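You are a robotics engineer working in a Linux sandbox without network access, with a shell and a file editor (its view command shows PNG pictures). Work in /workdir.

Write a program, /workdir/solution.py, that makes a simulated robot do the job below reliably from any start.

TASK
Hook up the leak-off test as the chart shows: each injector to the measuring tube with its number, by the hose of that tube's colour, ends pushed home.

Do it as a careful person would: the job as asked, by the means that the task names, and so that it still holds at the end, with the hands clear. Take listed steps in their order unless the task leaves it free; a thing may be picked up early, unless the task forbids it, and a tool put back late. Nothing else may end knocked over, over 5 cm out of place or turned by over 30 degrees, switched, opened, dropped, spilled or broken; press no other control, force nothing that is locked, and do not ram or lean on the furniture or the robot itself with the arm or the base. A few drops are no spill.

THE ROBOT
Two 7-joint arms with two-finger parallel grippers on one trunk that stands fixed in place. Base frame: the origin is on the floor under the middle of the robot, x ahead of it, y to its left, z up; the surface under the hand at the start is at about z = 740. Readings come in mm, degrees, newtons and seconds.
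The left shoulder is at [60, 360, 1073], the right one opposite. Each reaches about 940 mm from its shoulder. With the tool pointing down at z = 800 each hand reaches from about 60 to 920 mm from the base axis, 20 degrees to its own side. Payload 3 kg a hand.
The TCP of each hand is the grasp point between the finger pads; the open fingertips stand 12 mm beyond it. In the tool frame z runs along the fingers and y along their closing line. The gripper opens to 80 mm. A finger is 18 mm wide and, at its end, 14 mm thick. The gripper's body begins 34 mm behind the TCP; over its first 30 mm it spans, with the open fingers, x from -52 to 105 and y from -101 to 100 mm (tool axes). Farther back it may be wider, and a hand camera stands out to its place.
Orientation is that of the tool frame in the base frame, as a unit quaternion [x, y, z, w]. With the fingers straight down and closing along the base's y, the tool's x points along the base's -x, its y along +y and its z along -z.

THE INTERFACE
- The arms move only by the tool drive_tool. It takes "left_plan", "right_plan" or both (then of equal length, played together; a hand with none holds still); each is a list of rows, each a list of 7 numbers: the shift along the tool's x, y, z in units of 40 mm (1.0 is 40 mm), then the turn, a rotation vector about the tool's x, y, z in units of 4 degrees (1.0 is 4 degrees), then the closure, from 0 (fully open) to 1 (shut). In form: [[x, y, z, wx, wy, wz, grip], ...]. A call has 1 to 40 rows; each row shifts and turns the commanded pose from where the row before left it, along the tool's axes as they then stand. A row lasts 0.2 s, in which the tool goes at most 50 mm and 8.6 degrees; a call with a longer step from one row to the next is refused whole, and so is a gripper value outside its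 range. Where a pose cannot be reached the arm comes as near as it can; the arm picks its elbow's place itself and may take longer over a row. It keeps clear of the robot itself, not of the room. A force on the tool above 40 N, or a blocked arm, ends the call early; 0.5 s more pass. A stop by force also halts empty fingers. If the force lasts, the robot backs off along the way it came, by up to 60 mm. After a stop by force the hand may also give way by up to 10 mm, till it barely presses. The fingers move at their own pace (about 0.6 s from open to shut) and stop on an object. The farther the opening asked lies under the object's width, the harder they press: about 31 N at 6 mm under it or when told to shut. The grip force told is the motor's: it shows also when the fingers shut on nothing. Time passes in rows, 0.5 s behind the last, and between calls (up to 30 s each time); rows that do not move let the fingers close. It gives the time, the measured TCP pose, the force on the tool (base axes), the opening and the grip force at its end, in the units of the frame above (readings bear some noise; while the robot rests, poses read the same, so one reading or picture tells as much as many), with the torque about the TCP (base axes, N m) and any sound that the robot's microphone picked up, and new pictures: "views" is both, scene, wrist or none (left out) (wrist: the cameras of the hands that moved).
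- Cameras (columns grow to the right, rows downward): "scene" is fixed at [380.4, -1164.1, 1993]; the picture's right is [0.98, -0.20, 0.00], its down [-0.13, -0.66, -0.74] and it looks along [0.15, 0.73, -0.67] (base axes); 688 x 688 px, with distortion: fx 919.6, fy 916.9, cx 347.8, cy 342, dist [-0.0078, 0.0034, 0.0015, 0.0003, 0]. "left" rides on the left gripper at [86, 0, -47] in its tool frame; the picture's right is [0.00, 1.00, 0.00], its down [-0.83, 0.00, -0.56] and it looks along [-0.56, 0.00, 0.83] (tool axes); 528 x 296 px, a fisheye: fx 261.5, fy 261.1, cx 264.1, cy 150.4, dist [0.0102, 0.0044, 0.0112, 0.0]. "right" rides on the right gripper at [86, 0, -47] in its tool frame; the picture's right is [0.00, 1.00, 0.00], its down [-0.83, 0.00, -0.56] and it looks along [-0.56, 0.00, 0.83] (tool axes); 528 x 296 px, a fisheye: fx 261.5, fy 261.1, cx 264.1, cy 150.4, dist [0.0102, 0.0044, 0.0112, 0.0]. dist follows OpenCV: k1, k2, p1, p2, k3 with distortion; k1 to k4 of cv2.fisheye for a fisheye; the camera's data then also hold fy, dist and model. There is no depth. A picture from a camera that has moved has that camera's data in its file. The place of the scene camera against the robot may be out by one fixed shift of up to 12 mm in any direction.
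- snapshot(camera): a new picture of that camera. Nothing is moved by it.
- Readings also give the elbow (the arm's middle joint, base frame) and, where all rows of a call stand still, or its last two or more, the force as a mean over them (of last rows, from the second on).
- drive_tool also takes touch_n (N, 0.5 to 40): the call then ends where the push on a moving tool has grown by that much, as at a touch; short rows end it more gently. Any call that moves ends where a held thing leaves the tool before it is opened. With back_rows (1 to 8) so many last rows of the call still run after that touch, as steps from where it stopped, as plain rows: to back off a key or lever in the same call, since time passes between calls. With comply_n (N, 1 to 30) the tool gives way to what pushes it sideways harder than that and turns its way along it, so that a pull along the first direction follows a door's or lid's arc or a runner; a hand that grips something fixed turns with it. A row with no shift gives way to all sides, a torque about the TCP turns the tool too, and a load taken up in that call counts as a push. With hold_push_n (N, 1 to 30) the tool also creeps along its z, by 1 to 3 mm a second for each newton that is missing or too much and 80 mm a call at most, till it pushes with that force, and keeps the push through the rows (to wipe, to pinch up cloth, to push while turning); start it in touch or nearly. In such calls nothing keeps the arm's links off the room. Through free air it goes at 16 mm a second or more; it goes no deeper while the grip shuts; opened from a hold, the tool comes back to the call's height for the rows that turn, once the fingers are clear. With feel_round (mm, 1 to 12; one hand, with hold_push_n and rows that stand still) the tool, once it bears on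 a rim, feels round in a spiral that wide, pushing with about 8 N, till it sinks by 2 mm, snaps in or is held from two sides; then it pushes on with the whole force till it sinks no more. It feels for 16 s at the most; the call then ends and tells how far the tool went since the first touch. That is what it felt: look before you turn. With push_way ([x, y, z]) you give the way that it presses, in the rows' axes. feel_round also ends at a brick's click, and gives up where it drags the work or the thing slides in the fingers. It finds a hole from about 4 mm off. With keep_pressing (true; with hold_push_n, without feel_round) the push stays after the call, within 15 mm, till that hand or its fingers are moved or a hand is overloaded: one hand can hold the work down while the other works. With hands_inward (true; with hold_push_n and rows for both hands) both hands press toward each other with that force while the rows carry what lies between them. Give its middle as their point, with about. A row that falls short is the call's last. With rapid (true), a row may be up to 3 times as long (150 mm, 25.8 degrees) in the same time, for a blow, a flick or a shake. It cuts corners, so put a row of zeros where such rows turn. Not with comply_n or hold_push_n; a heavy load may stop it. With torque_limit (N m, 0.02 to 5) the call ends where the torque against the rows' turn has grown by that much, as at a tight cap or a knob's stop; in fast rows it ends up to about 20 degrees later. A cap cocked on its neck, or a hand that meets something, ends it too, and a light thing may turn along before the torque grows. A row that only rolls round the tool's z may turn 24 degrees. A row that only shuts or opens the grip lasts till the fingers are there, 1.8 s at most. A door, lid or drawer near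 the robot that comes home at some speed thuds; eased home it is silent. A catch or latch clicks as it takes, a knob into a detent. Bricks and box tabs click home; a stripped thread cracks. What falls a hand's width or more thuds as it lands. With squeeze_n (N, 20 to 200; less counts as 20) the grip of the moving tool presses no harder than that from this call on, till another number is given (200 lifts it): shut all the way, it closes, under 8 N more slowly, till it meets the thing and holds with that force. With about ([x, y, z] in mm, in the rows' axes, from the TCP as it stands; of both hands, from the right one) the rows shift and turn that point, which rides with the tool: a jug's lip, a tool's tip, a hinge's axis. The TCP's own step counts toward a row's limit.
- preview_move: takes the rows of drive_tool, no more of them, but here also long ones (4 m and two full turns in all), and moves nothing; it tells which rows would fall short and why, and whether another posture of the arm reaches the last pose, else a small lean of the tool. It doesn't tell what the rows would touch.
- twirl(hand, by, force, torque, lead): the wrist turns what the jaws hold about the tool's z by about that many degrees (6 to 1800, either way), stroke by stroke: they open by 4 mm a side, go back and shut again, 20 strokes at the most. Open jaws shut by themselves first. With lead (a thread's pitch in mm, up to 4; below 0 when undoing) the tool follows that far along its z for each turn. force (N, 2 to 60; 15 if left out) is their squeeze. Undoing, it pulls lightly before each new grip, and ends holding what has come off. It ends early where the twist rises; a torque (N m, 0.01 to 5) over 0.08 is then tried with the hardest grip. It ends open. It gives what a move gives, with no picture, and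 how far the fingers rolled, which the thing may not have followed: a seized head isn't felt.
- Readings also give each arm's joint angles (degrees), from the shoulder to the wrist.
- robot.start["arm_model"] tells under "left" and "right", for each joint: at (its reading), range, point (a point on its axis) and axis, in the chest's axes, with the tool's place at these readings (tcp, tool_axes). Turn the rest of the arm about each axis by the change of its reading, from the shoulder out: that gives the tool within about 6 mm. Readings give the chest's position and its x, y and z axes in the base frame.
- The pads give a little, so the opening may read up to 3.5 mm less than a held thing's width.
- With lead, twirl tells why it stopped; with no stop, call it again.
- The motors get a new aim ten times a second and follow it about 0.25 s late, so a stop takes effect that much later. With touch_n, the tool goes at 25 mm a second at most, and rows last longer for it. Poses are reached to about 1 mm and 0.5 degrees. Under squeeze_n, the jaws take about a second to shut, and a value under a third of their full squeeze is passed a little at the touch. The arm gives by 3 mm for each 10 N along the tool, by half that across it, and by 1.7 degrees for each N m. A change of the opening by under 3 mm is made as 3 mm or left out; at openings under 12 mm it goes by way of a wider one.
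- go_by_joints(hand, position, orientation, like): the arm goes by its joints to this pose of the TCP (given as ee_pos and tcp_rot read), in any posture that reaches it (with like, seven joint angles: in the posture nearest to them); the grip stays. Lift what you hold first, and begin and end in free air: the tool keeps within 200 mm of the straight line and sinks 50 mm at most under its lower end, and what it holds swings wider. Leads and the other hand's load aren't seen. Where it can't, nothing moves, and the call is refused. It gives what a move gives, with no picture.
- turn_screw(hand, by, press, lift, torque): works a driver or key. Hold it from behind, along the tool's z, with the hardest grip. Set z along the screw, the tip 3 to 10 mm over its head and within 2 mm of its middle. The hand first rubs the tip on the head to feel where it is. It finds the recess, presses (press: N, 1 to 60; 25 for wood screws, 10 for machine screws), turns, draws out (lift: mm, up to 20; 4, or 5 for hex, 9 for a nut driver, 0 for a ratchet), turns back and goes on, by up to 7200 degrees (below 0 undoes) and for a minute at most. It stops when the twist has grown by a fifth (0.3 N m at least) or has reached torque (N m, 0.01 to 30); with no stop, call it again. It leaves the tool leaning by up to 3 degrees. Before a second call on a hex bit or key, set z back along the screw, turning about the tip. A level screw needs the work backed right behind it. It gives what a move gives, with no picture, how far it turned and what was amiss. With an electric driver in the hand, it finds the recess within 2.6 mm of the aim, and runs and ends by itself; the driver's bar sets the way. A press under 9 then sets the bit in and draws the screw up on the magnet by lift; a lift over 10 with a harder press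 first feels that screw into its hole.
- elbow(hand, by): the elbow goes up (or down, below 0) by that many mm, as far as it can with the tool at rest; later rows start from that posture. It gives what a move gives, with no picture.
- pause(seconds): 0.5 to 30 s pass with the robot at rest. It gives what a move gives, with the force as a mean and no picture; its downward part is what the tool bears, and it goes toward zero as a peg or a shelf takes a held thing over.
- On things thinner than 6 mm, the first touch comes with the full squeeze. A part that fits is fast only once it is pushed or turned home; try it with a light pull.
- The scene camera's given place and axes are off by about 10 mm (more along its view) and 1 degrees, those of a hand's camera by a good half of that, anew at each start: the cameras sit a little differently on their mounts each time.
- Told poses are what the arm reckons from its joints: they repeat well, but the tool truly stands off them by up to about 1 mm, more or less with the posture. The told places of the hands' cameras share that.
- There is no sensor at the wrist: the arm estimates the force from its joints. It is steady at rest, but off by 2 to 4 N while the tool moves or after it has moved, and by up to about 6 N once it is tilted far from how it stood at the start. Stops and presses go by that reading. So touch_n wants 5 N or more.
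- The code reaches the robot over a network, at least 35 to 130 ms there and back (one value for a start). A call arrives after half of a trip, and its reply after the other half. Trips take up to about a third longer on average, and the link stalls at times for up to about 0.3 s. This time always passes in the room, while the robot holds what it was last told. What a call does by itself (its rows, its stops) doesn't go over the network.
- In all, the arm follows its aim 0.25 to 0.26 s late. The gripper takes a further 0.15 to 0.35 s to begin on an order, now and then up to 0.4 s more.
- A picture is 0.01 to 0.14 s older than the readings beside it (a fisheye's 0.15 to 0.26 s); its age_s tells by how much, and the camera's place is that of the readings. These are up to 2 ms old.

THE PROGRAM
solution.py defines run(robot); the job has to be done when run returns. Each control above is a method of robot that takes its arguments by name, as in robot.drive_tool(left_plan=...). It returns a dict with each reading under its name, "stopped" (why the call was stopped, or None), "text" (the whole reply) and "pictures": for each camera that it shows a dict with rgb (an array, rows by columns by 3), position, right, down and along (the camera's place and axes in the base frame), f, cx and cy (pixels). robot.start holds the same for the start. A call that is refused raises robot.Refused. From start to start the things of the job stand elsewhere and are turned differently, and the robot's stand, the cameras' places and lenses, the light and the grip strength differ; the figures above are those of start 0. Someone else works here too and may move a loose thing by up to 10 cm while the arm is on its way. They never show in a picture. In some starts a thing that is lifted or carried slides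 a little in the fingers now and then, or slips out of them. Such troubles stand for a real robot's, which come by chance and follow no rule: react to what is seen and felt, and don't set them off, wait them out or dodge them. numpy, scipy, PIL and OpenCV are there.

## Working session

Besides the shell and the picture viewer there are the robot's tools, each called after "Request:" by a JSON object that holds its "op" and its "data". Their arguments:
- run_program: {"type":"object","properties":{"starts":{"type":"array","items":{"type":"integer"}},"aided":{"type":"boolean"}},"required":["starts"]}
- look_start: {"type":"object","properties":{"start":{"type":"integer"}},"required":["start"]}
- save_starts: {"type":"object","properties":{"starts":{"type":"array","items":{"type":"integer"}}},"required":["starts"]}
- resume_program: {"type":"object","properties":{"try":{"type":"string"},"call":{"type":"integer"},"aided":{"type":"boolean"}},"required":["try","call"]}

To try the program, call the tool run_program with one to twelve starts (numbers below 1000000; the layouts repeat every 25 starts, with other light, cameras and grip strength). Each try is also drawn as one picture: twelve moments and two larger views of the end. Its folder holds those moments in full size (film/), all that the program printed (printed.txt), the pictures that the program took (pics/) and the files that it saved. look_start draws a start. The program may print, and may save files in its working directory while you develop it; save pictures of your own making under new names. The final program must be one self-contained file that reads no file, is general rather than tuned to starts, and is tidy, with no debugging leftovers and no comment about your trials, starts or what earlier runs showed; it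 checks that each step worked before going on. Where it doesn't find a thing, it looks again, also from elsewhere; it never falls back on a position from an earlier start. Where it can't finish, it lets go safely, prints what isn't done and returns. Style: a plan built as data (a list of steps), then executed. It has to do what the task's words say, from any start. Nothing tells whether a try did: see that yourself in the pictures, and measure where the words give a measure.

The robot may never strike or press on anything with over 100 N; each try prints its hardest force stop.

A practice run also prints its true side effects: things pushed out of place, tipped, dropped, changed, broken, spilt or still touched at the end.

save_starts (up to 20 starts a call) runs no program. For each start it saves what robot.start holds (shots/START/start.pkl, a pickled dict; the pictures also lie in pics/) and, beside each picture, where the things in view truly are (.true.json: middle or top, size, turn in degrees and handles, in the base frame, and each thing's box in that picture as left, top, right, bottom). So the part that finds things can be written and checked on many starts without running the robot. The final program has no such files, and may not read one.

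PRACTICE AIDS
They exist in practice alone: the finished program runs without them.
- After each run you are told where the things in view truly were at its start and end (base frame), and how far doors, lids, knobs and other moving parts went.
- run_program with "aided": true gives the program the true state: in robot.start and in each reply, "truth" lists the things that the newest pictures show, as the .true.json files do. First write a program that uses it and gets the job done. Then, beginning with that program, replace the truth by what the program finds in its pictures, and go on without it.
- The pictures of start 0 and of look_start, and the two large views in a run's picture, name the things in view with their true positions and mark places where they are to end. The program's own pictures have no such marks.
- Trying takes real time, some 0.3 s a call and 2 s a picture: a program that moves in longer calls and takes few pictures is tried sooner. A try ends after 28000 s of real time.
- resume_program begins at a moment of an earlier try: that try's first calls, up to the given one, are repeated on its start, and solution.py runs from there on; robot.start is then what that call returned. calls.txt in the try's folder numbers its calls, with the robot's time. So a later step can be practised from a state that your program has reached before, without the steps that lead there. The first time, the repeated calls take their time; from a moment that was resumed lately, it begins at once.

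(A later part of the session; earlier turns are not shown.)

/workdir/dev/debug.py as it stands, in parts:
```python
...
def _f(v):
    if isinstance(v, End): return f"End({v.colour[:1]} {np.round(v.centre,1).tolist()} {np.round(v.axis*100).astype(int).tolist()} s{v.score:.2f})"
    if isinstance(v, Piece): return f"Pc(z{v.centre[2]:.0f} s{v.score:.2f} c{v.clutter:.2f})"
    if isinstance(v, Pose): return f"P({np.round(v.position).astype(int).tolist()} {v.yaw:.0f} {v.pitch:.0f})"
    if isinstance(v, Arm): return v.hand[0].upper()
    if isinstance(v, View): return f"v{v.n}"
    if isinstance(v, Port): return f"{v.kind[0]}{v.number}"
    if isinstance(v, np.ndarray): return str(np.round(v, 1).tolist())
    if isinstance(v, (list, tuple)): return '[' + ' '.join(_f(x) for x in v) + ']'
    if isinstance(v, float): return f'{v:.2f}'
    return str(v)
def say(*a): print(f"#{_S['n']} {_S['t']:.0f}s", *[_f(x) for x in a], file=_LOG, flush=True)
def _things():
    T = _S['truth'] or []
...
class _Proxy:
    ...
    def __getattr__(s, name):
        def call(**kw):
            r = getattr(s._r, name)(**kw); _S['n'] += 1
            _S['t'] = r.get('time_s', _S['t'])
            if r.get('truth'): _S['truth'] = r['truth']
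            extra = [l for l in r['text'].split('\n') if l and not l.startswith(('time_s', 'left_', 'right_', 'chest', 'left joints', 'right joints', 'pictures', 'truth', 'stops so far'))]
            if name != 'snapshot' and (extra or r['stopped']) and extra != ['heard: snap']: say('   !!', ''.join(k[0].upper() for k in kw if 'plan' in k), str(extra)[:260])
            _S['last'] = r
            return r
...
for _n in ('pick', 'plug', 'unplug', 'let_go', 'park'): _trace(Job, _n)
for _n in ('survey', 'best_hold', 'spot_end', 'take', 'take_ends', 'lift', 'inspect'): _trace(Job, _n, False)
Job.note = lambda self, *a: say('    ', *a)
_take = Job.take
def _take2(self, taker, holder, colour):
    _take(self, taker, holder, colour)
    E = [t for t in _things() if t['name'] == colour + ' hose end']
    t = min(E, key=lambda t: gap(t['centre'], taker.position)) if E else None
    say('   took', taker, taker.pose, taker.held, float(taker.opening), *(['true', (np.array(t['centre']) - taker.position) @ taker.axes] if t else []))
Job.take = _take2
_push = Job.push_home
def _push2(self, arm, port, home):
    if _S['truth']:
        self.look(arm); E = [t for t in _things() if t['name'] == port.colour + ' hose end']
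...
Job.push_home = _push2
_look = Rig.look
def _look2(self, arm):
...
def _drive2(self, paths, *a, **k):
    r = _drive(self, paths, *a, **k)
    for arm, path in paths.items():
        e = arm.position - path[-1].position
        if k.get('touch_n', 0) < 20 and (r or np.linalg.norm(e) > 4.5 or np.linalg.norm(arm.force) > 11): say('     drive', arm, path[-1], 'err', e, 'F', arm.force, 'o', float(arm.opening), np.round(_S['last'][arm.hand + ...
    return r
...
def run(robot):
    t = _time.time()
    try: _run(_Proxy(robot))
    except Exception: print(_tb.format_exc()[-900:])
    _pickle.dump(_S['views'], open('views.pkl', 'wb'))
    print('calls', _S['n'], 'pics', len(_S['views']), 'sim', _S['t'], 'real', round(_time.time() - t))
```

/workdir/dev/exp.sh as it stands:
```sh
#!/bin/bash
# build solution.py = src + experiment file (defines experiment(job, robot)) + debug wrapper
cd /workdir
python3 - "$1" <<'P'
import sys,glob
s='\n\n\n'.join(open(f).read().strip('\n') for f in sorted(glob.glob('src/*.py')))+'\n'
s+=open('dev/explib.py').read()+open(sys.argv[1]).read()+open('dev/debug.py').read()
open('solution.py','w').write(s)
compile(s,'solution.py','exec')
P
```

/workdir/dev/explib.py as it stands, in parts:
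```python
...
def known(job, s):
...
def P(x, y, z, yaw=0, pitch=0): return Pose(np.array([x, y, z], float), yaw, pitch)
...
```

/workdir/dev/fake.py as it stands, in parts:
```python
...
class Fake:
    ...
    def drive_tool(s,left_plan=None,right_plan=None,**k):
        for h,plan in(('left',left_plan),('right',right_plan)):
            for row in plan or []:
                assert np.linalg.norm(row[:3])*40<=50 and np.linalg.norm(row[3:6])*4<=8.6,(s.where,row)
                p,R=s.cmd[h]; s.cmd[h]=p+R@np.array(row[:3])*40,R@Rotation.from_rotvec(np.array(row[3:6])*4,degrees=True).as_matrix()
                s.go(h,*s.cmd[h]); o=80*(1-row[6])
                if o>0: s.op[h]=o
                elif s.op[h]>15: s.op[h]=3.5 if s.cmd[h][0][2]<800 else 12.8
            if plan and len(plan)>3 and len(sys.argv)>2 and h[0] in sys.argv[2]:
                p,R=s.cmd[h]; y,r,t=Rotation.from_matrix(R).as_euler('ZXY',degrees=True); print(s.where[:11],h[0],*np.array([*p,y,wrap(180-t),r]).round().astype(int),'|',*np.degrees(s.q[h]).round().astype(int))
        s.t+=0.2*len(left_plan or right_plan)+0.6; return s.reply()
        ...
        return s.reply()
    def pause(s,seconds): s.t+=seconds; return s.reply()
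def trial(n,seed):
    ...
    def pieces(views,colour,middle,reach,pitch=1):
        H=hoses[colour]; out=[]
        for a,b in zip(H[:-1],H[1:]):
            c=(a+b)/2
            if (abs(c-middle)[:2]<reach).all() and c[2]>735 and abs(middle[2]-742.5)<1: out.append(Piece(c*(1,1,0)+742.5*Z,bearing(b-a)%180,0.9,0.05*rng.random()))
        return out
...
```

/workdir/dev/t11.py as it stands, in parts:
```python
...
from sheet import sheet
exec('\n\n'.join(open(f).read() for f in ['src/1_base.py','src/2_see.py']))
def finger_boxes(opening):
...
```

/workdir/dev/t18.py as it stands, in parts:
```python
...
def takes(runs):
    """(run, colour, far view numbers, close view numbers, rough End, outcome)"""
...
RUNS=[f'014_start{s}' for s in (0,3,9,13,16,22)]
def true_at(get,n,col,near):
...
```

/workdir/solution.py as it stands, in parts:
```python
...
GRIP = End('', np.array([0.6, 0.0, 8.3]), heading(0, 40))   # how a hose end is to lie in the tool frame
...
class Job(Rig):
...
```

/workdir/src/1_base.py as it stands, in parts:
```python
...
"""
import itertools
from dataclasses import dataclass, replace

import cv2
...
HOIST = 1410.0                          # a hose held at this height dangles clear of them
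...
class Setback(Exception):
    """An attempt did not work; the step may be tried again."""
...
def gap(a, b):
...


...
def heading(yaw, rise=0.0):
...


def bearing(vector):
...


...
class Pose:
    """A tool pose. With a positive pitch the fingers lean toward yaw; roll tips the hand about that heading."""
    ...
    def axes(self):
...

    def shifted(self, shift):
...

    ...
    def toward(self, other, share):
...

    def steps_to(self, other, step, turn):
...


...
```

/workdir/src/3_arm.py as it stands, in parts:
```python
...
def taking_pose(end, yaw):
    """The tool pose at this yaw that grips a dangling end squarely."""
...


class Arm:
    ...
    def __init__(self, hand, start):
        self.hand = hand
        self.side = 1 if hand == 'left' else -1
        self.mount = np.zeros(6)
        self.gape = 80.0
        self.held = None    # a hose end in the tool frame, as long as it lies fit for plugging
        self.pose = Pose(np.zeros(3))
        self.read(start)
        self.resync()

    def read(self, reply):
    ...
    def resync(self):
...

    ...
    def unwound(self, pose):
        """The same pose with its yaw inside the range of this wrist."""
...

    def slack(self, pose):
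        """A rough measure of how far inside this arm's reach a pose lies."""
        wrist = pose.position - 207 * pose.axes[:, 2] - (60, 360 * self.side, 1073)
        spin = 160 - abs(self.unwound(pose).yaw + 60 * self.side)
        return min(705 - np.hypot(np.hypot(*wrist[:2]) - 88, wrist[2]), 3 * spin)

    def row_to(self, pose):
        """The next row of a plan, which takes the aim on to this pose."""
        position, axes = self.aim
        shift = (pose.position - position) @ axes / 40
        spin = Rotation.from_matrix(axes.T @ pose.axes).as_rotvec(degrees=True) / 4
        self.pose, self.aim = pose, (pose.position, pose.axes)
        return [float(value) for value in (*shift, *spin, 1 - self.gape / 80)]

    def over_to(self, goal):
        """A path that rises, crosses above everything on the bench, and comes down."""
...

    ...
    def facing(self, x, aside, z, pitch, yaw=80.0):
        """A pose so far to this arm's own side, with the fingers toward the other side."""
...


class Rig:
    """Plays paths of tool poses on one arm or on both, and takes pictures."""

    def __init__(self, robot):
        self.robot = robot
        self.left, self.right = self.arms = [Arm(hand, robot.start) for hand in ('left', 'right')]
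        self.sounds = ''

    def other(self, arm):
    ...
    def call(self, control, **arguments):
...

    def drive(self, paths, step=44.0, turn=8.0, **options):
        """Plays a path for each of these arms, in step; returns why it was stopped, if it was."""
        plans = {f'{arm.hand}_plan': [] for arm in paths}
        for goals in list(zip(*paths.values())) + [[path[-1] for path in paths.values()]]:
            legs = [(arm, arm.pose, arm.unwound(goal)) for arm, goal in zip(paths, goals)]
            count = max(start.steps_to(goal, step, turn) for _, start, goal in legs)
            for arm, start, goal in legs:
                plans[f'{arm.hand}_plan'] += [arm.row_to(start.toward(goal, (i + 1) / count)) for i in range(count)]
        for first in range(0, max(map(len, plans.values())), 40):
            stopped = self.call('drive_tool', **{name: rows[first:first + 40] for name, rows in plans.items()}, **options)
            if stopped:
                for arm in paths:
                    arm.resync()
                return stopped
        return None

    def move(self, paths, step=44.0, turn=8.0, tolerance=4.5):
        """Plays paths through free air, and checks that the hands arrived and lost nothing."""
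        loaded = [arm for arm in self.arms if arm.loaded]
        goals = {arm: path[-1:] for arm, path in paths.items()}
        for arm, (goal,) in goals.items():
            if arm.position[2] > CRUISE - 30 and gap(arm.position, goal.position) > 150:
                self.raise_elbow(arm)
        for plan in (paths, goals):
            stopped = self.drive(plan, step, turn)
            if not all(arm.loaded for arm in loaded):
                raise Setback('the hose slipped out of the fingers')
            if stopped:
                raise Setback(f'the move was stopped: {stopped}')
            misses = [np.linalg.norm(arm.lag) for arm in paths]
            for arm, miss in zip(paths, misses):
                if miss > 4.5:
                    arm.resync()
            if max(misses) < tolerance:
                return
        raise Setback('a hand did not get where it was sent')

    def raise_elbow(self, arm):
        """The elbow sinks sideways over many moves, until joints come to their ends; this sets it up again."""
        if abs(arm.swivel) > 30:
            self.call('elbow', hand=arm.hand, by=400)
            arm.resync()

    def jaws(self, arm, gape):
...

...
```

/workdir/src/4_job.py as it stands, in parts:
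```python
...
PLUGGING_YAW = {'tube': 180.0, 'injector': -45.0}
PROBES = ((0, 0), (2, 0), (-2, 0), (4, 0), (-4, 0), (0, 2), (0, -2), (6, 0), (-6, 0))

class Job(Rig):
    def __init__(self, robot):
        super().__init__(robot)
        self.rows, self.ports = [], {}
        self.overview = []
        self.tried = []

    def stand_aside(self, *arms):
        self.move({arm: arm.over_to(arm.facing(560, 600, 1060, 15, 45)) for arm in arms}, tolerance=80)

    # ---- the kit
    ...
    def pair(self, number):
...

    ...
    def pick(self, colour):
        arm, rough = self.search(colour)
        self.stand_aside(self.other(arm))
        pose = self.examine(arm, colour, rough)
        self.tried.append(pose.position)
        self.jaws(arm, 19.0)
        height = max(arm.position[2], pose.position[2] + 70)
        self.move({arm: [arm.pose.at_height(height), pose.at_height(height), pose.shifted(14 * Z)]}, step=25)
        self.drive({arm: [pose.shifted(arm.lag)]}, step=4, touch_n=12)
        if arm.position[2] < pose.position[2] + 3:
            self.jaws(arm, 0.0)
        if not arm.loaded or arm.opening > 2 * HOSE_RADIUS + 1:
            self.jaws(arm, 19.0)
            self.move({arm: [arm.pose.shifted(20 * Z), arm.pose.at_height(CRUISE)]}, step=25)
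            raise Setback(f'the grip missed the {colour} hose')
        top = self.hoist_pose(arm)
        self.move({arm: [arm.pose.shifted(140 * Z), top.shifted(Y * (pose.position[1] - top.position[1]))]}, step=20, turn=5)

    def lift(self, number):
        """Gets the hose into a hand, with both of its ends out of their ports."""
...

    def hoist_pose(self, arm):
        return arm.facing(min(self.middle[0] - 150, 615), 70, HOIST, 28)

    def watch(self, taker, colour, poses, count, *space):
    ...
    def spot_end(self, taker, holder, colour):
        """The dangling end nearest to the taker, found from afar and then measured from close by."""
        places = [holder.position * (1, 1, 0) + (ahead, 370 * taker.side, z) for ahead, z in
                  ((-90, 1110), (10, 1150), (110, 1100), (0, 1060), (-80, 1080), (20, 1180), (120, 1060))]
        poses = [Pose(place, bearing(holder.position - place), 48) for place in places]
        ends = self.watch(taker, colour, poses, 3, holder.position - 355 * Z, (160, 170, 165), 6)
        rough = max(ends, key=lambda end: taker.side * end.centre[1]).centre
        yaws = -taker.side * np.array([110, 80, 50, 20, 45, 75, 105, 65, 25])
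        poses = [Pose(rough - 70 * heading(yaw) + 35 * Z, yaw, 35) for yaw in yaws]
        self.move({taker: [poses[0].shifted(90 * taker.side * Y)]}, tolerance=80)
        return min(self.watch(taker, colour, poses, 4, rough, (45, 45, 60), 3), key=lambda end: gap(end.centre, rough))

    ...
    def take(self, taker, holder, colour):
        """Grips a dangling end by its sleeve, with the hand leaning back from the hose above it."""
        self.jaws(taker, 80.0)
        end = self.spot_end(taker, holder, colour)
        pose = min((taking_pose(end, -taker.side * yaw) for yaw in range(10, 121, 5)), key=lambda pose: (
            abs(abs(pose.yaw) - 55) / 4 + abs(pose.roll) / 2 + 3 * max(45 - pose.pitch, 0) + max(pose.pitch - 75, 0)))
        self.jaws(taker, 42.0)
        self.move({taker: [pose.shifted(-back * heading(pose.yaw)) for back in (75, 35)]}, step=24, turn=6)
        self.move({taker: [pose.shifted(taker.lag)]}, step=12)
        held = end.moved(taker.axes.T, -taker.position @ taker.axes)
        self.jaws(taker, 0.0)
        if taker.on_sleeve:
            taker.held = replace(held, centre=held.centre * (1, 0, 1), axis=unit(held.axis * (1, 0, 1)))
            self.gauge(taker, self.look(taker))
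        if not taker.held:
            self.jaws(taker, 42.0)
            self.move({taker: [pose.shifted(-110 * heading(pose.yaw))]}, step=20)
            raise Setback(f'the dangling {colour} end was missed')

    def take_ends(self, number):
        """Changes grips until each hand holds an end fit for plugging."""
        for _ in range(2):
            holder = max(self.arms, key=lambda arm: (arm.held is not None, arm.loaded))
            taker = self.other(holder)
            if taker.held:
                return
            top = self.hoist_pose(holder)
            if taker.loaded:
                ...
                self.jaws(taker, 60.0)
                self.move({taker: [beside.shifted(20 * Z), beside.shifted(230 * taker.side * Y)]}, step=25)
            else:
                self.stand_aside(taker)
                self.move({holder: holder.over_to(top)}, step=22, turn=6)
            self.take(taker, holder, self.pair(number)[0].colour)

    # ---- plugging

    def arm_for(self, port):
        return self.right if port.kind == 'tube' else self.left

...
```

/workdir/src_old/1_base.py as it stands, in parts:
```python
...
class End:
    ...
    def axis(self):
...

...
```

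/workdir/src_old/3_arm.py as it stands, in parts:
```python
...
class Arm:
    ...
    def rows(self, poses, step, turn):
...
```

```bash
cd /workdir && python3 - <<'E'
s=open('src/4_job.py').read()
s=s.replace("arm.facing(560, 600, 1060, 15, 45)) for arm in arms}, tolerance=80)\n","arm.facing(690, 560, 1030, 0, 45)) for arm in arms}, tolerance=80)\n        for arm in arms:\n            self.raise_elbow(arm)\n")
s=s.replace("[110, 80, 50, 20, 45, 75, 105, 65, 25]","[115, 90, 62, 35, 70, 105, 75, 45, 85]").replace("+ 35 * Z, yaw, 35)","+ 50 * Z, yaw, 28)")
s=s.replace('''        pose = min((taking_pose(end, -taker.side * yaw) for yaw in range(10, 121, 5)), key=lambda pose: (
            abs(abs(pose.yaw) - 55) / 4 + abs(pose.roll) / 2 + 3 * max(45 - pose.pitch, 0) + max(pose.pitch - 75, 0)))
        self.jaws(taker, 42.0)
        self.move({taker: [pose.shifted(-back * heading(pose.yaw)) for back in (75, 35)]}, step=24, turn=6)
''','''        poses = [taking_pose(end, -taker.side * yaw) for yaw in range(10, 131, 10)]
        poses.sort(key=lambda pose: abs(abs(pose.yaw) - 80) / 4 + abs(pose.roll) / 4 + 3 * max(45 - pose.pitch, 0))
        for pose in poses:
            path = [pose.shifted(-back * heading(pose.yaw)) for back in (75, 35, 0)]
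            if self.reaches(taker, path):
                break
        else:
            raise Setback(f'the dangling {colour} end is out of reach')
        self.jaws(taker, 42.0)
        self.move({taker: path[:-1]}, step=24, turn=6)
''')
s=s.replace("((-90, 1110), (10, 1150), (110, 1100), (0, 1060), (-80, 1080), (20, 1180), (120, 1060))","((-50, 1110), (45, 1150), (140, 1100), (30, 1060), (-60, 1080), (50, 1180), (140, 1080))")
s=s.replace("beside.shifted(230 * taker.side * Y)","beside.shifted(200 * taker.side * Y + 40 * X)")
open('src/4_job.py','w').write(s)
s=open('src/3_arm.py').read()
a=s.index("    def drive(self"); b=s.index("    def move(self")
s=s[:a]+'''    def drive(self, paths, step=44.0, turn=8.0, **options):
        """Plays a path for each of these arms, in step; returns why it was stopped, if it was."""
        plans = plans_for(paths, step, turn)
        for first in range(0, max(map(len, plans.values())), 40):
            stopped = self.call('drive_tool', **{name: rows[first:first + 40] for name, rows in plans.items()}, **options)
            if stopped:
                for arm in paths:
                    arm.resync()
                return stopped
        return None

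    def reaches(self, arm, path):
        return 'every row is in reach' in self.robot.preview_move(**plans_for({copy(arm): path}, 100, 20))['text']

'''+s[b:]
s=s.replace('''class Rig:''','''def plans_for(paths, step, turn):
    """The rows that take each arm's aim along its path, in step, with a last row to settle."""
    plans = {f'{arm.hand}_plan': [] for arm in paths}
    for goals in list(zip(*paths.values())) + [[path[-1] for path in paths.values()]]:
        legs = [(arm, arm.pose, arm.unwound(goal)) for arm, goal in zip(paths, goals)]
        count = max(start.steps_to(goal, step, turn) for _, start, goal in legs)
        for arm, start, goal in legs:
            plans[f'{arm.hand}_plan'] += [arm.row_to(start.toward(goal, (i + 1) / count)) for i in range(count)]
    return plans


class Rig:''')
s=s.replace("if abs(arm.swivel) > 30:","if 25 < abs(arm.swivel) < 85:").replace("CRUISE - 30 and","CRUISE - 50 and")
open('src/3_arm.py','w').write(s)
s=open('src/1_base.py').read()
s=s.replace("import itertools\n","import itertools\nfrom copy import copy\n")
open('src/1_base.py','w').write(s)
s=open('dev/fake.py').read()
s=s.replace("    def pause(","""    def preview_move(s,**k):
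        import copy as C
        f=C.copy(s); f.q=dict(s.q); f.cmd=dict(s.cmd); f.op=dict(s.op); f.bad=[]; f.where='preview'; f.drive_tool(**k)
        return dict(text='no' if f.bad else 'every row is in reach')
    def pause(""").replace("assert np.linalg","assert s.where=='preview' or np.linalg")
open('dev/fake.py','w').write(s)
E
python3 dev/fake.py "range(0,25,2)" 2>&1 | uniq -c | cut -c1-150
```

```text
      5 Setback: a hand did not get where it was sent
      1 0 t 769 elbows 10 max j3 164 margins [0, 0, 0, 0, 0, 0, 0] 
      1      ("plug('tube', 2)", 'l', [614, -54, 956], [97, 71, -55, 112, 60, -32, -13], 0) 
      1      ("plug('tube', 4)", 'r', [584, -17, 987], [36, 13, -5, 118, -153, 10, 119], 0) 
      1      ('stand_aside', 'r', [649, -165, 1000], [60, 28, -48, 99, -164, -23, 11], 0) 
      1      ('', 'r', [854, -686, 1115], [-1, 73, -91, 34, -90, -33, 111], 0) 
      1      ("plug('tube', 4)", 'r', [656, -165, 925], [54, 44, -45, 87, -157, -33, 21], 8) 
      1      ('stand_aside', 'r', [649, -165, 999], [60, 28, -48, 99, -164, -23, 11], 0)
      1 2 t 572 elbows 7 max j3 43 margins [99, 54, 99, 33, 62, 35, 42]
      8 Setback: a hand did not get where it was sent
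      1 Not done: blue hose to tube 2
      1 Not done: blue hose to injector 2
      1 4 t 641 elbows 6 max j3 85 margins [99, 16, 79, 22, 0, 0, 0] 
      1      ("plug('tube', 2)", 'l', [589, -62, 961], [-2, 42, 27, 109, -75, -32, -11], 0) 
      1      ('let_go', 'l', [678, 242, 1027], [-18, 27, 26, 90, -164, -33, 114], 0)
      8 Setback: a hand did not get where it was sent
      8 Setback: no part of the blue hose lies open to a grip
      1 Not done: red hose to tube 1
      1 Not done: blue hose to tube 2
      1 Not done: red hose to injector 1
      1 Not done: blue hose to injector 2
      1 6 t 621 elbows 6 max j3 99 margins [99, 4, 65, 19, 0, 0, 0] 
      1      ('take_ends', 'l', [637, -11, 988], [-8, 41, 29, 107, -77, -32, -18], 0) 
      1      ('let_go', 'l', [784, 145, 1481], [42, 46, -93, 37, -89, -32, 112], 0)
      8 Setback: no part of the blue hose lies open to a grip
      1 Not done: blue hose to tube 2
      1 Not done: blue hose to injector 2
      1 8 t 530 elbows 4 max j3 41 margins [99, 57, 99, 33, 60, 25, 44]
      1 10 t 587 elbows 7 max j3 68 margins [99, 45, 96, 20, 64, 14, 29]
      1 12 t 569 elbows 3 max j3 67 margins [99, 57, 97, 31, 64, 8, 44]
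      1 14 t 585 elbows 11 max j3 104 margins [79, 44, 60, 19, 38, 28, 19]
     10 Setback: a hand did not get where it was sent
      1 Not done: yellow hose to tube 3
      1 Not done: yellow hose to injector 3
      1 16 t 573 elbows 6 max j3 119 margins [0, 0, 45, 0, 23, 0, 0] 
      1      ('pick', 'r', [597, 78, 1410], [26, 33, 17, 28, 8, 97, -37], 9) 
      1      ('take_ends', 'r', [594, 34, 1405], [27, 44, 21, 6, 3, 110, -38], 14) 
      1      ('let_go', 'r', [613, -23, 1314], [21, 49, 21, 6, 4, 123, -43], 0) 
      1      ('look_over', 'r', [-765, -529, 1388], [-164, 77, -90, 6, -87, 58, -185], 0)
      1 18 t 576 elbows 7 max j3 74 margins [93, 47, 90, 29, 59, 11, 45]
      9 Setback: a hand did not get where it was sent
      1 Not done: red hose to tube 1
      1 Not done: red hose to injector 1
      1 20 t 668 elbows 7 max j3 136 margins [83, 23, 28, 0, 11, 0, 0] 
      1      ('take_ends', 'l', [574, -23, 1168], [38, 6, -12, 104, -127, -18, 75], 6) 
      1      ('let_go', 'l', [777, 142, 1493], [42, 47, -96, 34, -90, -33, 116], 0)
     10 Setback: a hand did not get where it was sent
      1 Not done: red hose to tube 1
      1 Not done: red hose to injector 1
      1 22 t 559 elbows 8 max j3 164 margins [0, 0, 0, 0, 0, 0, 0] 
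      1      ('pick', 'l', [615, -29, 1409], [16, 34, 32, 26, 0, 100, -39], 2) 
      1      ('take_ends', 'l', [614, 10, 1408], [21, 44, 30, 6, -3, 112, -41], 7) 
      1      ('let_go', 'l', [620, 33, 1351], [19, 47, 32, 6, -5, 119, -45], 0) 
      1      ('look_over', 'l', [-578, 248, 1716], [164, 50, 164, 24, -164, 68, -116], 0) 
      1      ('examine', 'r', [790, -245, 1000], [11, 62, -7, 28, 4, 104, -8], 3)
      1 24 t 574 elbows 6 max j3 45 margins [99, 49, 99, 29, 71, 31, 48]
```

```bash
cd /workdir && cat > dev/t24.py <<'E'
exec(open('/workdir/dev/t18.py').read().split("if __name__")[0])
last=None
for run,get,col,n,ns,rough,ok in takes(RUNS):
    d=get.V[n]; c,a,t=true_at(get,n,col,rough.centre); side=1 if d['hand']=='left' else -1
    if t>16 and a is not None and gap(c,last if last is not None else 0)>4: print(run[9:],n,col[0],d['hand'][0],c.astype(int).tolist(),'tilt',t,'dir(right-taker frame)',round(-side*bearing(a))%360)
    last=c
E
python3 dev/t24.py
```

```text
0 136 r l [657, -22, 971] tilt 45 dir(right-taker frame) 259
0 155 r l [656, -31, 969] tilt 44 dir(right-taker frame) 258
0 174 r l [655, -27, 969] tilt 45 dir(right-taker frame) 258
0 408 y r [612, -15, 1226] tilt 29 dir(right-taker frame) 276
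3 132 r l [683, -57, 977] tilt 44 dir(right-taker frame) 309
9 155 r l [655, -82, 985] tilt 44 dir(right-taker frame) 352
13 75 r r [628, -12, 944] tilt 32 dir(right-taker frame) 292
13 108 r r [687, -46, 952] tilt 27 dir(right-taker frame) 347
13 123 r r [628, -10, 941] tilt 19 dir(right-taker frame) 352
```

```bash
cd /workdir && python3 - <<'E'
s=open('src/4_job.py').read()
s=s.replace("[115, 90, 62, 35, 70, 105, 75, 45, 85]","[122, 97, 71, 45, 80, 112, 82, 50, 90]").replace("rough - 70 * heading(yaw) + 50 * Z, yaw, 28)","rough - 80 * heading(yaw) + 55 * Z, yaw, 22)")
s=s.replace('''        poses = [taking_pose(end, -taker.side * yaw) for yaw in range(10, 131, 10)]
        poses.sort(key=lambda pose: abs(abs(pose.yaw) - 80) / 4 + abs(pose.roll) / 4 + 3 * max(45 - pose.pitch, 0))
        for pose in poses:
            path = [pose.shifted(-back * heading(pose.yaw)) for back in (75, 35, 0)]
            if self.reaches(taker, path):
                break
        else:
            raise Setback(f'the dangling {colour} end is out of reach')
''','''        poses = [taking_pose(end, -taker.side * yaw) for yaw in range(70, 131, 10)]
        for pose in sorted(poses, key=lambda pose: abs(abs(pose.yaw) - 88) + abs(pose.roll) + 8 * max(48 - pose.pitch, 0)):
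            path = [pose.shifted(-back * heading(pose.yaw)) for back in (75, 35, 0)]
            if pose.pitch > 37 and taker.wrist_bend(pose) > 0.35 and self.reaches(taker, path):
                break
        else:
            raise Setback(f'the dangling {colour} end points the wrong way')
''')
s=s.replace('''    def hoist_pose(self, arm):
        return arm.facing(min(self.middle[0] - 150, 615), 70, HOIST, 28)
''','''    def hoist_pose(self, arm, yaw=80.0):
        return arm.facing(min(self.middle[0] - 150, 615), 70, HOIST, 28, yaw)
''')
s=s.replace('''            else:
                self.stand_aside(taker)
                self.move({holder: holder.over_to(top)}, step=22, turn=6)
            self.take(taker, holder, self.pair(number)[0].colour)
''','''            else:
                self.stand_aside(taker)
            top = self.hoist_pose(holder, HOIST_YAWS[self.misses % len(HOIST_YAWS)])
            self.move({holder: holder.over_to(top)}, step=22, turn=6)
            self.misses += 1
            self.take(taker, holder, self.pair(number)[0].colour)
            self.misses = 0
''')
s=s.replace("        self.tried = []\n","        self.tried = []\n        self.misses = 0\n")
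s=s.replace("PROBES = (","HOIST_YAWS = (80.0, -10.0, 35.0)\nPROBES = (")
s=s.replace('''        top = self.hoist_pose(arm)
        self.move({arm: [arm.pose.shifted(140 * Z), top.shifted(Y * (pose.position[1] - top.position[1]))]}, step=20, turn=5)
''','''        top = self.hoist_pose(arm)
        outward = max(arm.side * (pose.position[1] - top.position[1]), 0) * arm.side * Y
        self.move({arm: [arm.pose.shifted(260 * Z), top.shifted(outward)]}, step=20, turn=5)
''')
open('src/4_job.py','w').write(s)
s=open('src/3_arm.py').read()
s=s.replace("        self.mount = np.zeros(6)\n","        self.shoulder = np.array([60.0, 360.0 * self.side, 1073.0])\n        self.mount = np.zeros(6)\n")
s=s.replace("- (60, 360 * self.side, 1073)","- self.shoulder")
s=s.replace('''    def row_to(''','''    def wrist_bend(self, pose):
        """How far the fingers point inward out of the arm's plane; with too little of it, the wrist may turn over."""
        return pose.axes[:, 2] @ heading(bearing(pose.position - self.shoulder) - 90 * self.side)

    def row_to(''')
open('src/3_arm.py','w').write(s)
s=open('dev/fake.py').read()
s=s.replace("if (abs(c-middle)[:2]<reach).all()","for c in [a*w+b*(1-w) for w in (0.2,0.5,0.8)]:\n              if (abs(c-middle)[:2]<reach).all()")
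open('dev/fake.py','w').write(s)
E
python3 dev/fake.py "range(0,25)" 2>&1 | uniq -c | cut -c1-150
```

```text
      1 Setback: the dangling red end points the wrong way
      2 Setback: the dangling green end points the wrong way
      1 0 t 656 elbows 9 max j3 43 margins [99, 53, 99, 32, 60, 25, 43]
      1 Setback: the dangling red end points the wrong way
      1 Setback: the dangling blue end points the wrong way
      1 Setback: the dangling green end points the wrong way
      1 1 t 653 elbows 8 max j3 75 margins [84, 51, 89, 31, 53, 13, 47]
      1 2 t 584 elbows 7 max j3 47 margins [99, 46, 99, 27, 61, 24, 42]
      8 Setback: no part of the blue hose lies open to a grip
      1 Setback: the dangling green end points the wrong way
      1 Not done: blue hose to tube 2
      1 Not done: blue hose to injector 2
      1 3 t 561 elbows 5 max j3 76 margins [83, 51, 88, 29, 61, 9, 44]
      1 4 t 587 elbows 6 max j3 46 margins [99, 44, 99, 18, 60, 21, 42]
     37 Setback: a hand did not get where it was sent
      1 Not done: red hose to tube 1
      1 Not done: blue hose to tube 2
      1 Not done: yellow hose to tube 3
      1 Not done: green hose to tube 4
      1 Not done: red hose to injector 1
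      1 Not done: blue hose to injector 2
      1 Not done: yellow hose to injector 3
      1 Not done: green hose to injector 4
      1 5 t 680 elbows 2 max j3 164 margins [0, 0, 0, 0, 0, 41, 0] 
      1      ('spot_end', 'l', [674, 1, 1247], [14, 48, 30, 23, 0, 109, -86], 8) 
      1      ('stand_aside', 'l', [646, -53, 1138], [25, 78, 163, 19, -138, 128, -57], 0) 
      1      ('let_go', 'l', [-639, 162, 738], [164, 99, 83, 6, -95, 97, -209], 0) 
      1      ('stand_aside', 'l', [-639, 162, 782], [164, 95, 84, 6, -95, 100, -209], 7) 
      1      ('look_over', 'l', [-642, 146, 784], [164, 96, 81, 6, -97, 98, -209], 9) 
      1      ('stand_aside', 'l', [-714, 175, 1000], [164, 81, 87, 6, -93, 84, -209], 40)
      1 6 t 583 elbows 7 max j3 39 margins [99, 47, 99, 36, 72, 21, 49]
      1 Setback: the dangling yellow end points the wrong way
      1 7 t 604 elbows 5 max j3 46 margins [99, 59, 99, 27, 60, 21, 43]
      1 8 t 578 elbows 4 max j3 51 margins [89, 58, 99, 27, 62, 18, 44]
      1 9 t 584 elbows 4 max j3 34 margins [99, 49, 99, 22, 65, 37, 44]
      2 Setback: the dangling red end points the wrong way
      1 10 t 635 elbows 7 max j3 43 margins [99, 57, 99, 24, 61, 24, 40]
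      1 11 t 598 elbows 11 max j3 41 margins [99, 42, 99, 38, 69, 18, 46]
      1 12 t 589 elbows 7 max j3 40 margins [99, 57, 99, 33, 60, 23, 44]
      1 13 t 584 elbows 7 max j3 42 margins [87, 50, 99, 25, 72, 26, 47]
      1 14 t 590 elbows 9 max j3 41 margins [99, 56, 99, 30, 60, 30, 43]
      1 15 t 578 elbows 5 max j3 48 margins [99, 59, 99, 28, 62, 18, 44]
      1 16 t 576 elbows 5 max j3 47 margins [99, 54, 99, 32, 62, 18, 44]
      8 Setback: a hand did not get where it was sent
      1 Not done: green hose to injector 4
      1 17 t 653 elbows 7 max j3 164 margins [0, 0, 0, 0, 0, 0, 0] 
      1      ("plug('tube', 4)", 'r', [587, 21, 951], [-2, 35, 25, 121, -60, -32, -28], 0) 
      1      ('stand_aside', 'r', [650, -198, 1000], [56, 25, -46, 102, -164, -21, 6], 0) 
      1      ('', 'r', [846, -701, 1122], [0, 74, -93, 37, -88, -32, 107], 0) 
      1      ('let_go', 'r', [714, -193, 897], [89, 99, -86, 116, 121, 56, -209], 0) 
      1      ('stand_aside', 'r', [714, -193, 931], [89, 97, -89, 116, 118, 58, -208], 0)
      1 18 t 578 elbows 5 max j3 50 margins [99, 60, 99, 28, 62, 17, 45]
      8 Setback: no part of the blue hose lies open to a grip
      1 Setback: the dangling yellow end points the wrong way
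      1 Not done: blue hose to tube 2
      1 Not done: blue hose to injector 2
      1 19 t 559 elbows 5 max j3 44 margins [99, 36, 99, 20, 71, 34, 47] 
      1      ('look_over', 'r', [706, -125, 999], [14, 63, 7, 28, 3, 117, 20], 4) 
      1      ('spot_end', 'r', [687, -39, 1248], [12, 46, 24, 25, 4, 110, -90], 9)
      1 20 t 594 elbows 6 max j3 163 margins [0, 38, 1, 20, 64, 27, 0] 
      1      ('examine', 'l', [543, 496, 852], [11, 15, -21, 144, 34, 7, -209], 0) 
      1      ('spot_end', 'l', [521, 10, 1013], [163, -2, -126, 133, 8, 24, -22], 0) 
      1      ('take', 'l', [513, 5, 1013], [164, -1, -126, 134, 3, 22, -10], 0) 
      1      ('spot_end', 'l', [669, 134, 1041], [164, -27, -144, 92, 10, 71, -106], 0) 
      1      ('take', 'l', [557, 1, 1029], [164, -8, -128, 125, -6, 27, -5], 0) 
      1      ('look_over', 'l', [614, 358, 1002], [164, -19, -161, 101, -6, 83, 1], 0)
      1 21 t 580 elbows 5 max j3 44 margins [99, 51, 99, 19, 64, 23, 43]
      1 22 t 585 elbows 7 max j3 45 margins [99, 38, 99, 27, 71, 30, 43]
      1 23 t 580 elbows 5 max j3 33 margins [99, 58, 99, 16, 52, 36, 42]
      1 24 t 585 elbows 5 max j3 43 margins [99, 49, 99, 30, 67, 27, 48]
```

```bash
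cd /workdir && python3 dev/fake.py "[17]" r 2>&1 | grep -B14 -m1 "Setback: a hand" ; python3 dev/fake.py "[20]" l 2>&1 | grep -B8 -A8 -m1 "^spot_end l 521"; python3 dev/fake.py "[20]" l 2>&1 | grep -B3 -A8 -m1 "\-209"
```

```text
preview r 587 21 952 90 51 -37 | -33 60 77 129 31 -22 -135
take r 587 -14 952 90 51 -37 | -40 60 78 133 29 -20 -135
take r 587 21 952 90 51 -37 | -33 60 77 129 30 -22 -134
  elbow -2 36 25 121 -60 -33 -28
plug('tube' r 829 -196 1058 168 -80 -13 | 65 68 -76 78 -164 -3 63
plug('tube' r 679 -199 980 180 -40 0 | 48 30 -39 97 -164 -21 7
plug('tube' r 679 -199 881 180 -40 0 | 41 36 -30 100 -162 -10 5
push r 710 -199 881 180 -40 0 | 37 41 -28 92 -161 -13 4
push r 720 -199 881 180 -40 0 | 36 42 -28 89 -161 -15 4
plug('tube' r 689 -199 919 180 -40 0 | 42 35 -32 97 -162 -15 5
plug('tube' r 650 -199 965 180 -40 0 | 53 27 -42 105 -164 -17 7
  elbow 53 27 -42 105 -164 -17 7
stand_aside r 887 -550 1209 25 57 -65 | -6 57 -47 35 -90 -33 59
stand_aside r 847 -702 1122 -3 54 -58 | -1 74 -93 38 -89 -33 108
Setback: a hand did not get where it was sent
stand_aside l 690 561 1030 -45 0 0 | 125 -29 -135 94 -22 66 -50
spot_end l 547 301 1110 -82 48 0 | 111 20 -125 130 64 84 -121
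spot_end l 642 301 1150 -97 48 0 | 116 -18 -117 102 32 79 -107
spot_end l 737 302 1100 -111 48 0 | 142 -49 -127 65 10 93 -104
spot_end l 620 143 1173 -122 22 0 | 142 -19 -119 91 5 83 -100
spot_end l 620 53 1174 -122 22 0 | 156 -26 -120 84 0 82 -89
spot_end l 587 65 1174 -97 22 0 | 144 -6 -118 103 16 68 -77
spot_end l 551 61 1173 -71 22 0 | 142 14 -120 115 33 60 -62
spot_end l 521 42 1173 -45 22 0 | 143 29 -118 122 39 56 -37
preview l 577 -9 1126 -90 47 2 | 157 -6 -127 115 52 46 -95
take l 577 26 1126 -90 47 2 | 154 -2 -129 118 55 51 -99
take l 577 -10 1126 -90 47 2 | 157 -6 -127 115 52 46 -95
take_ends l 597 71 1410 -80 28 0 | 159 -12 -129 64 12 90 -50
take_ends l 597 71 1410 -80 28 0 | 159 -12 -129 64 12 90 -50
plug('tube' l 618 207 1030 -60 30 0 | 148 -1 -135 130 39 34 -77
plug('injec l 696 347 970 -45 50 0 | 137 -20 -136 122 72 24 -114
plug('injec l 746 347 930 -45 50 0 | 143 -33 -140 112 65 20 -112
plug('injec l 686 210 959 -45 50 0 | 8 17 6 120 96 23 -119
stand_aside l 690 560 1030 -45 0 0 | 0 23 -20 95 9 64 -68
look_over l 607 336 1000 0 -25 0 | 20 20 -20 101 7 85 -3
examine l 543 496 852 -167 -15 0 | 11 15 -22 144 34 8 -209
examine l 560 428 853 -167 -15 0 | 24 16 -26 145 29 7 -196
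examine l 590 471 843 -167 -15 0 | 14 21 -21 137 33 10 -204
pick l 569 418 767 -77 0 0 | 38 38 -39 129 52 30 -119
pick l 569 418 753 -77 0 0 | 37 40 -37 128 54 29 -121
pick l 597 418 1410 -80 28 0 | 113 -15 -116 61 16 109 -79
take_ends l 597 70 1410 -80 28 0 | 147 -18 -109 64 3 90 -46
take_ends l 597 70 1350 -80 28 0 | 133 -8 -105 81 14 80 -54
take_ends l 637 270 1350 -80 28 0 | 118 -10 -110 77 17 91 -72
```

```bash
cd /workdir && cat > dev/e5.py <<'E'
def experiment(job, robot):
    known(job, 0); L, R = job.arms
    def J(arm, tag): say(tag, arm.pose, np.round(_S['last'][arm.hand + '_joint angles']).astype(int))
    def byj(arm, pose, like, tag):
        try:
            job.call('go_by_joints', hand=arm.hand, position=[float(v) for v in pose.position], orientation=[float(v) for v in Rotation.from_matrix(pose.axes).as_quat()], like=like)
        except Setback as e: say('refused', str(e)[:250])
        arm.resync(); J(arm, tag)
    UP = [0, 20, 0, 105, 0, 60, -45]
    job.stand_aside(L, R); J(L, 'rest'); J(R, 'rest')
    byj(L, L.pose, [125, -29, -135, 94, -22, 66, -50], 'flip')
    byj(L, L.pose, UP, 'reset')
    job.move({L: [P(597, 150, 1400, -80, 28)]}); J(L, 'hoist')
    byj(L, L.pose, [159, -12, -129, 64, 12, 90, -50], 'flip')
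    byj(L, L.pose, UP, 'reset')
    job.stand_aside(L)
    job.move({R: [P(640, -200, 1120, 180, -40)]}); J(R, 'tube')
    byj(R, R.pose, [50, 27, -42, 105, -160, -17, 7], 'wflip')
    byj(R, R.pose, UP, 'reset')
    job.move({R: [P(587, 0, 1000, 90, 22)]}); J(R, 'view')
    p = Pose(np.array([587., 21, 1000]), 90, 51, -37)
    say('reach', job.reaches(R, [p]), job.reaches(R, [P(587, 21, 1000, 30, 90)]))
    job.move({R: [p]}); J(R, 'take')
    byj(R, R.pose, [-2, 36, 25, 121, -60, -30, -28], 'wflip')
    byj(R, R.pose, UP, 'reset')
    byj(R, R.pose, [-2, 36, 25, 121, -60, -30, -28], 'wflip')
    byj(R, P(620, -200, 1150, 80, 28), UP, 'reset away')
E
dev/exp.sh dev/e5.py
```

```text
(no output)
```

Request:
{"op": "run_program", "data": {"starts": [0]}}

```text
start 0: the program crashed; ended at 0 s after 0 calls; force stops 0; side effects: none; picture: runs/017_start0/film.png
truly, at the start (base frame, mm): red hose middle [492.0, -168.0, 743.0]; red hose end middle [493.0, -17.0, 747.0], turned 10.0 degrees; red hose end middle [543.0, -26.0, 747.0], turned 162.0 degrees; blue hose middle [663.0, 346.0, 743.0]; blue hose end middle [614.0, 203.0, 747.0], turned 8.0 degrees; blue hose end middle [663.0, 195.0, 747.0], turned 107.0 degrees; yellow hose middle [600.0, 170.0, 743.0]; yellow hose end middle [594.0, 43.0, 747.0], turned 18.0 degrees; yellow hose end middle [639.0, 22.0, 747.0], turned 151.0 degrees; green hose middle [692.0, -234.0, 743.0]; green hose end middle [637.0, -97.0, 747.0], turned -167.0 degrees; green hose end middle [684.0, -81.0, 747.0], turned 24.0 degrees
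truly, at the end (base frame, mm): red hose middle [492.0, -168.0, 743.0]; red hose end middle [493.0, -17.0, 747.0], turned 10.0 degrees; red hose end middle [543.0, -26.0, 747.0], turned 162.0 degrees; blue hose middle [663.0, 346.0, 743.0]; blue hose end middle [614.0, 203.0, 747.0], turned 8.0 degrees; blue hose end middle [663.0, 195.0, 747.0], turned 107.0 degrees; yellow hose middle [600.0, 170.0, 743.0]; yellow hose end middle [594.0, 43.0, 747.0], turned 18.0 degrees; yellow hose end middle [639.0, 22.0, 747.0], turned 151.0 degrees; green hose middle [692.0, -234.0, 743.0]; green hose end middle [637.0, -97.0, 747.0], turned -167.0 degrees; green hose end middle [684.0, -81.0, 747.0], turned 24.0 degrees
Traceback (most recent call last):
  File "solution.py", line 1165, in <module>
    _push = Job.push_home
            ^^^^^^^^^^^^^
AttributeError: type object 'Job' has no attribute 'push_home'
```

```bash
cd /workdir && python3 - <<'E'
s=open('dev/debug.py').read()
a=s.index("_push = Job.push_home"); b=s.index("_look = Rig.look")
s=s[:a]+'''_gauge = Job.gauge
def _gauge2(self, arm, view):
    was = arm.held; r = _gauge(self, arm, view)
    E = [t for t in _things() if t['name'] == was.colour + ' hose end']
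    B = np.array([GRIP.axis, Y, np.cross(GRIP.axis, Y)])
    t = min(E, key=lambda t: gap(t['centre'], arm.position)) if E else None
    say('   gauge', arm, 'was', B @ (was.centre - GRIP.centre), f'{np.degrees(np.arctan2(was.axis[2], was.axis[0])) - 40:.0f}deg', 'now', B @ (arm.held.centre - GRIP.centre) if arm.held else None, 'y', float(r),
        *(['true', B @ ((np.array(t['centre']) - arm.position) @ arm.axes - GRIP.centre), 'tilt', t['tilt']] if t else []), 'grip', _S['last'][arm.hand + '_grasp_force'], float(arm.opening))
    return r
Job.gauge = _gauge2
_attempt = attempt
class _Enough(Exception): pass
def attempt(steps):
    try:
        for action, *arguments in steps: action(*arguments)
    except Setback as setback:
        print('Setback:', f"#{_S['n']}", str(setback)[:70]); _S['set'] = _S.get('set', 0) + 1
        if _S['set'] >= MAX_SETBACKS: raise _Enough()
MAX_SETBACKS = 6
'''+s[b:]
a=s.index("_take = Job.take"); b=s.index("_gauge = Job.gauge")
s=s[:a]+'''_take = Job.take
def _take2(self, taker, holder, colour):
    _take(self, taker, holder, colour); say('   took', taker, taker.pose, np.round(_S['last'][taker.hand + '_joint angles']).astype(int))
Job.take = _take2
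_de = dangling_ends
def dangling_ends(views, colour, middle, reach, step):
    r = _de(views, colour, middle, reach, step)
    T = [t for t in _things() if t['name'] == colour + ' hose end' and t['centre'][2] < 1300]
    say('   ends', views, [e if step < 5 else (e.centre.round(), e.score) for e in r[:2]], *(['true', [(np.array(t['centre']), t['tilt']) for t in T]] if T else [])); return r
'''+s[b:]
s=s.replace("{v.yaw:.0f} {v.pitch:.0f})","{v.yaw:.0f} {v.pitch:.0f} {v.roll:.0f})")
s=s.replace("('survey', 'best_hold', 'spot_end', 'take', 'take_ends', 'lift', 'inspect')","('survey', 'best_hold', 'take', 'take_ends', 'lift', 'inspect')")
s=s.replace("    except Exception: print(","    except _Enough: print('ENOUGH')\n    except Exception: print(")
s=s.replace("if k.get('touch_n', 0) < 20 and (r or","if k.get('step', 9) > 2.6 and (r or")
s=s.replace("            if name != 'snapshot' and (extra","            if name == 'elbow': say('   elbow', kw['hand'][0], np.round(_S['last'].get(kw['hand'] + '_joint angles', [0])[2:3]), np.round(r[kw['hand'] + '_joint angles']).astype(int))\n            if name == 'preview_move':\n                if 'every row' not in r['text']: say('   preview', r['text'][:200])\n                return r\n            if name not in ('snapshot', 'elbow') and (extra")
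open('dev/debug.py','w').write(s)
E
dev/exp.sh dev/e5.py; python3 -c "
import runpy; runpy.run_path('solution.py'); print('ok')"; rm -f log.txt
```

```text
ok
```

Request:
{"op": "run_program", "data": {"starts": [0], "aided": true}}

```text
start 0: the program ran to its end; ended at 60 s after 20 calls; force stops 0; side effects: none; picture: runs/018_start0/film.png
truly, at the start (base frame, mm): red hose middle [492.0, -168.0, 743.0]; red hose end middle [493.0, -17.0, 747.0], turned 10.0 degrees; red hose end middle [543.0, -26.0, 747.0], turned 162.0 degrees; blue hose middle [663.0, 346.0, 743.0]; blue hose end middle [614.0, 203.0, 747.0], turned 8.0 degrees; blue hose end middle [663.0, 195.0, 747.0], turned 107.0 degrees; yellow hose middle [600.0, 170.0, 743.0]; yellow hose end middle [594.0, 43.0, 747.0], turned 18.0 degrees; yellow hose end middle [639.0, 22.0, 747.0], turned 151.0 degrees; green hose middle [692.0, -234.0, 743.0]; green hose end middle [637.0, -97.0, 747.0], turned -167.0 degrees; green hose end middle [684.0, -81.0, 747.0], turned 24.0 degrees
truly, at the end (base frame, mm): red hose middle [492.0, -168.0, 743.0]; red hose end middle [493.0, -17.0, 747.0], turned 10.0 degrees; red hose end middle [543.0, -26.0, 747.0], turned 162.0 degrees; blue hose middle [663.0, 346.0, 743.0]; blue hose end middle [614.0, 203.0, 747.0], turned 8.0 degrees; blue hose end middle [663.0, 195.0, 747.0], turned 107.0 degrees; yellow hose middle [600.0, 170.0, 743.0]; yellow hose end middle [594.0, 43.0, 747.0], turned 18.0 degrees; yellow hose end middle [639.0, 22.0, 747.0], turned 151.0 degrees; green hose middle [692.0, -234.0, 743.0]; green hose end middle [637.0, -97.0, 747.0], turned -167.0 degrees; green hose end middle [684.0, -81.0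, 747.0], turned 24.0 degrees
calls 20 pics 0 sim 59.7 real 40
```

```bash
cd /workdir && cut -c1-330 runs/018_start0/log.txt
```

```text
#0 0s kit [[[744.7, -131.0, 874.8] 0.10] [[750.6, 144.3, 865.1] 0.13]] [[1.6, -2.1, -9.7, 0.2, 0.7, 0.2] [0.7, -5.0, -7.9, 0.3, 0.4, 0.6]] [green yellow blue red]
#1 3s rest P([690, 560, 1030] -45 0 0) [-13, 22, -5, 95, 2, 63, -64]
#1 3s rest P([690, -560, 1030] 45 0 0) [-8, 22, -11, 95, 5, 63, -66]
#2 8s flip P([690, 560, 1030] -45 0 -0) [121, -31, -129, 94, -25, 67, -48]
#3 13s reset P([690, 560, 1030] -45 -0 -0) [-17, 22, -1, 95, 0, 63, -63]
#4 16s hoist P([597, 150, 1400] -80 28 0) [-2, 2, 15, 73, 25, 93, -64]
#5 21s flip P([597, 150, 1400] -80 28 -0) [139, -4, -123, 73, 21, 92, -61]
#6 26s reset P([596, 150, 1400] -80 28 -0) [-12, 3, 25, 72, 24, 93, -63]
#7 27s    elbow l [25.0] [-12, 3, 25, 72, 24, 93, -63]
#9 36s tube P([640, -200, 1120] 180 -40 0) [11, -6, 3, 132, -32, 17, -138]
#10 38s wflip P([640, -200, 1120] 180 -40 -0) [55, -7, -40, 131, -42, 20, -131]
#11 39s reset P([640, -200, 1120] 180 -40 -0) [55, -7, -40, 131, -42, 20, -131]
#12 40s    elbow r [-40.0] [55, -7, -40, 131, -42, 20, -131]
#13 45s view P([587, 0, 1000] 90 22 0) [56, 17, -27, 112, 37, 47, -83]
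#15 45s    preview right hand would fall short: row 6, 7, 8 (row 6: joint 5 at its end (1 is at the shoulder); short by 1.0 mm and 6.0 degrees; no clear posture reaches the last pose from here; it does with the tool tur
#15 45s reach True False
#16 48s take P([587, 21, 1000] 90 51 -37) [47, 14, -13, 121, 112, 30, -173]
#17 52s wflip P([587, 21, 1000] 90 51 -37) [-15, 34, 38, 121, -68, -26, -22]
#18 54s reset P([587, 20, 1000] 90 51 -37) [-33, 44, 64, 131, -27, -17, -71]
#19 56s wflip P([586, 21, 999] 90 51 -37) [-15, 34, 39, 121, -68, -26, -22]
#20 60s reset away P([619, -200, 1150] 80 28 -0) [31, -2, -21, 113, 29, 62, -83]
```

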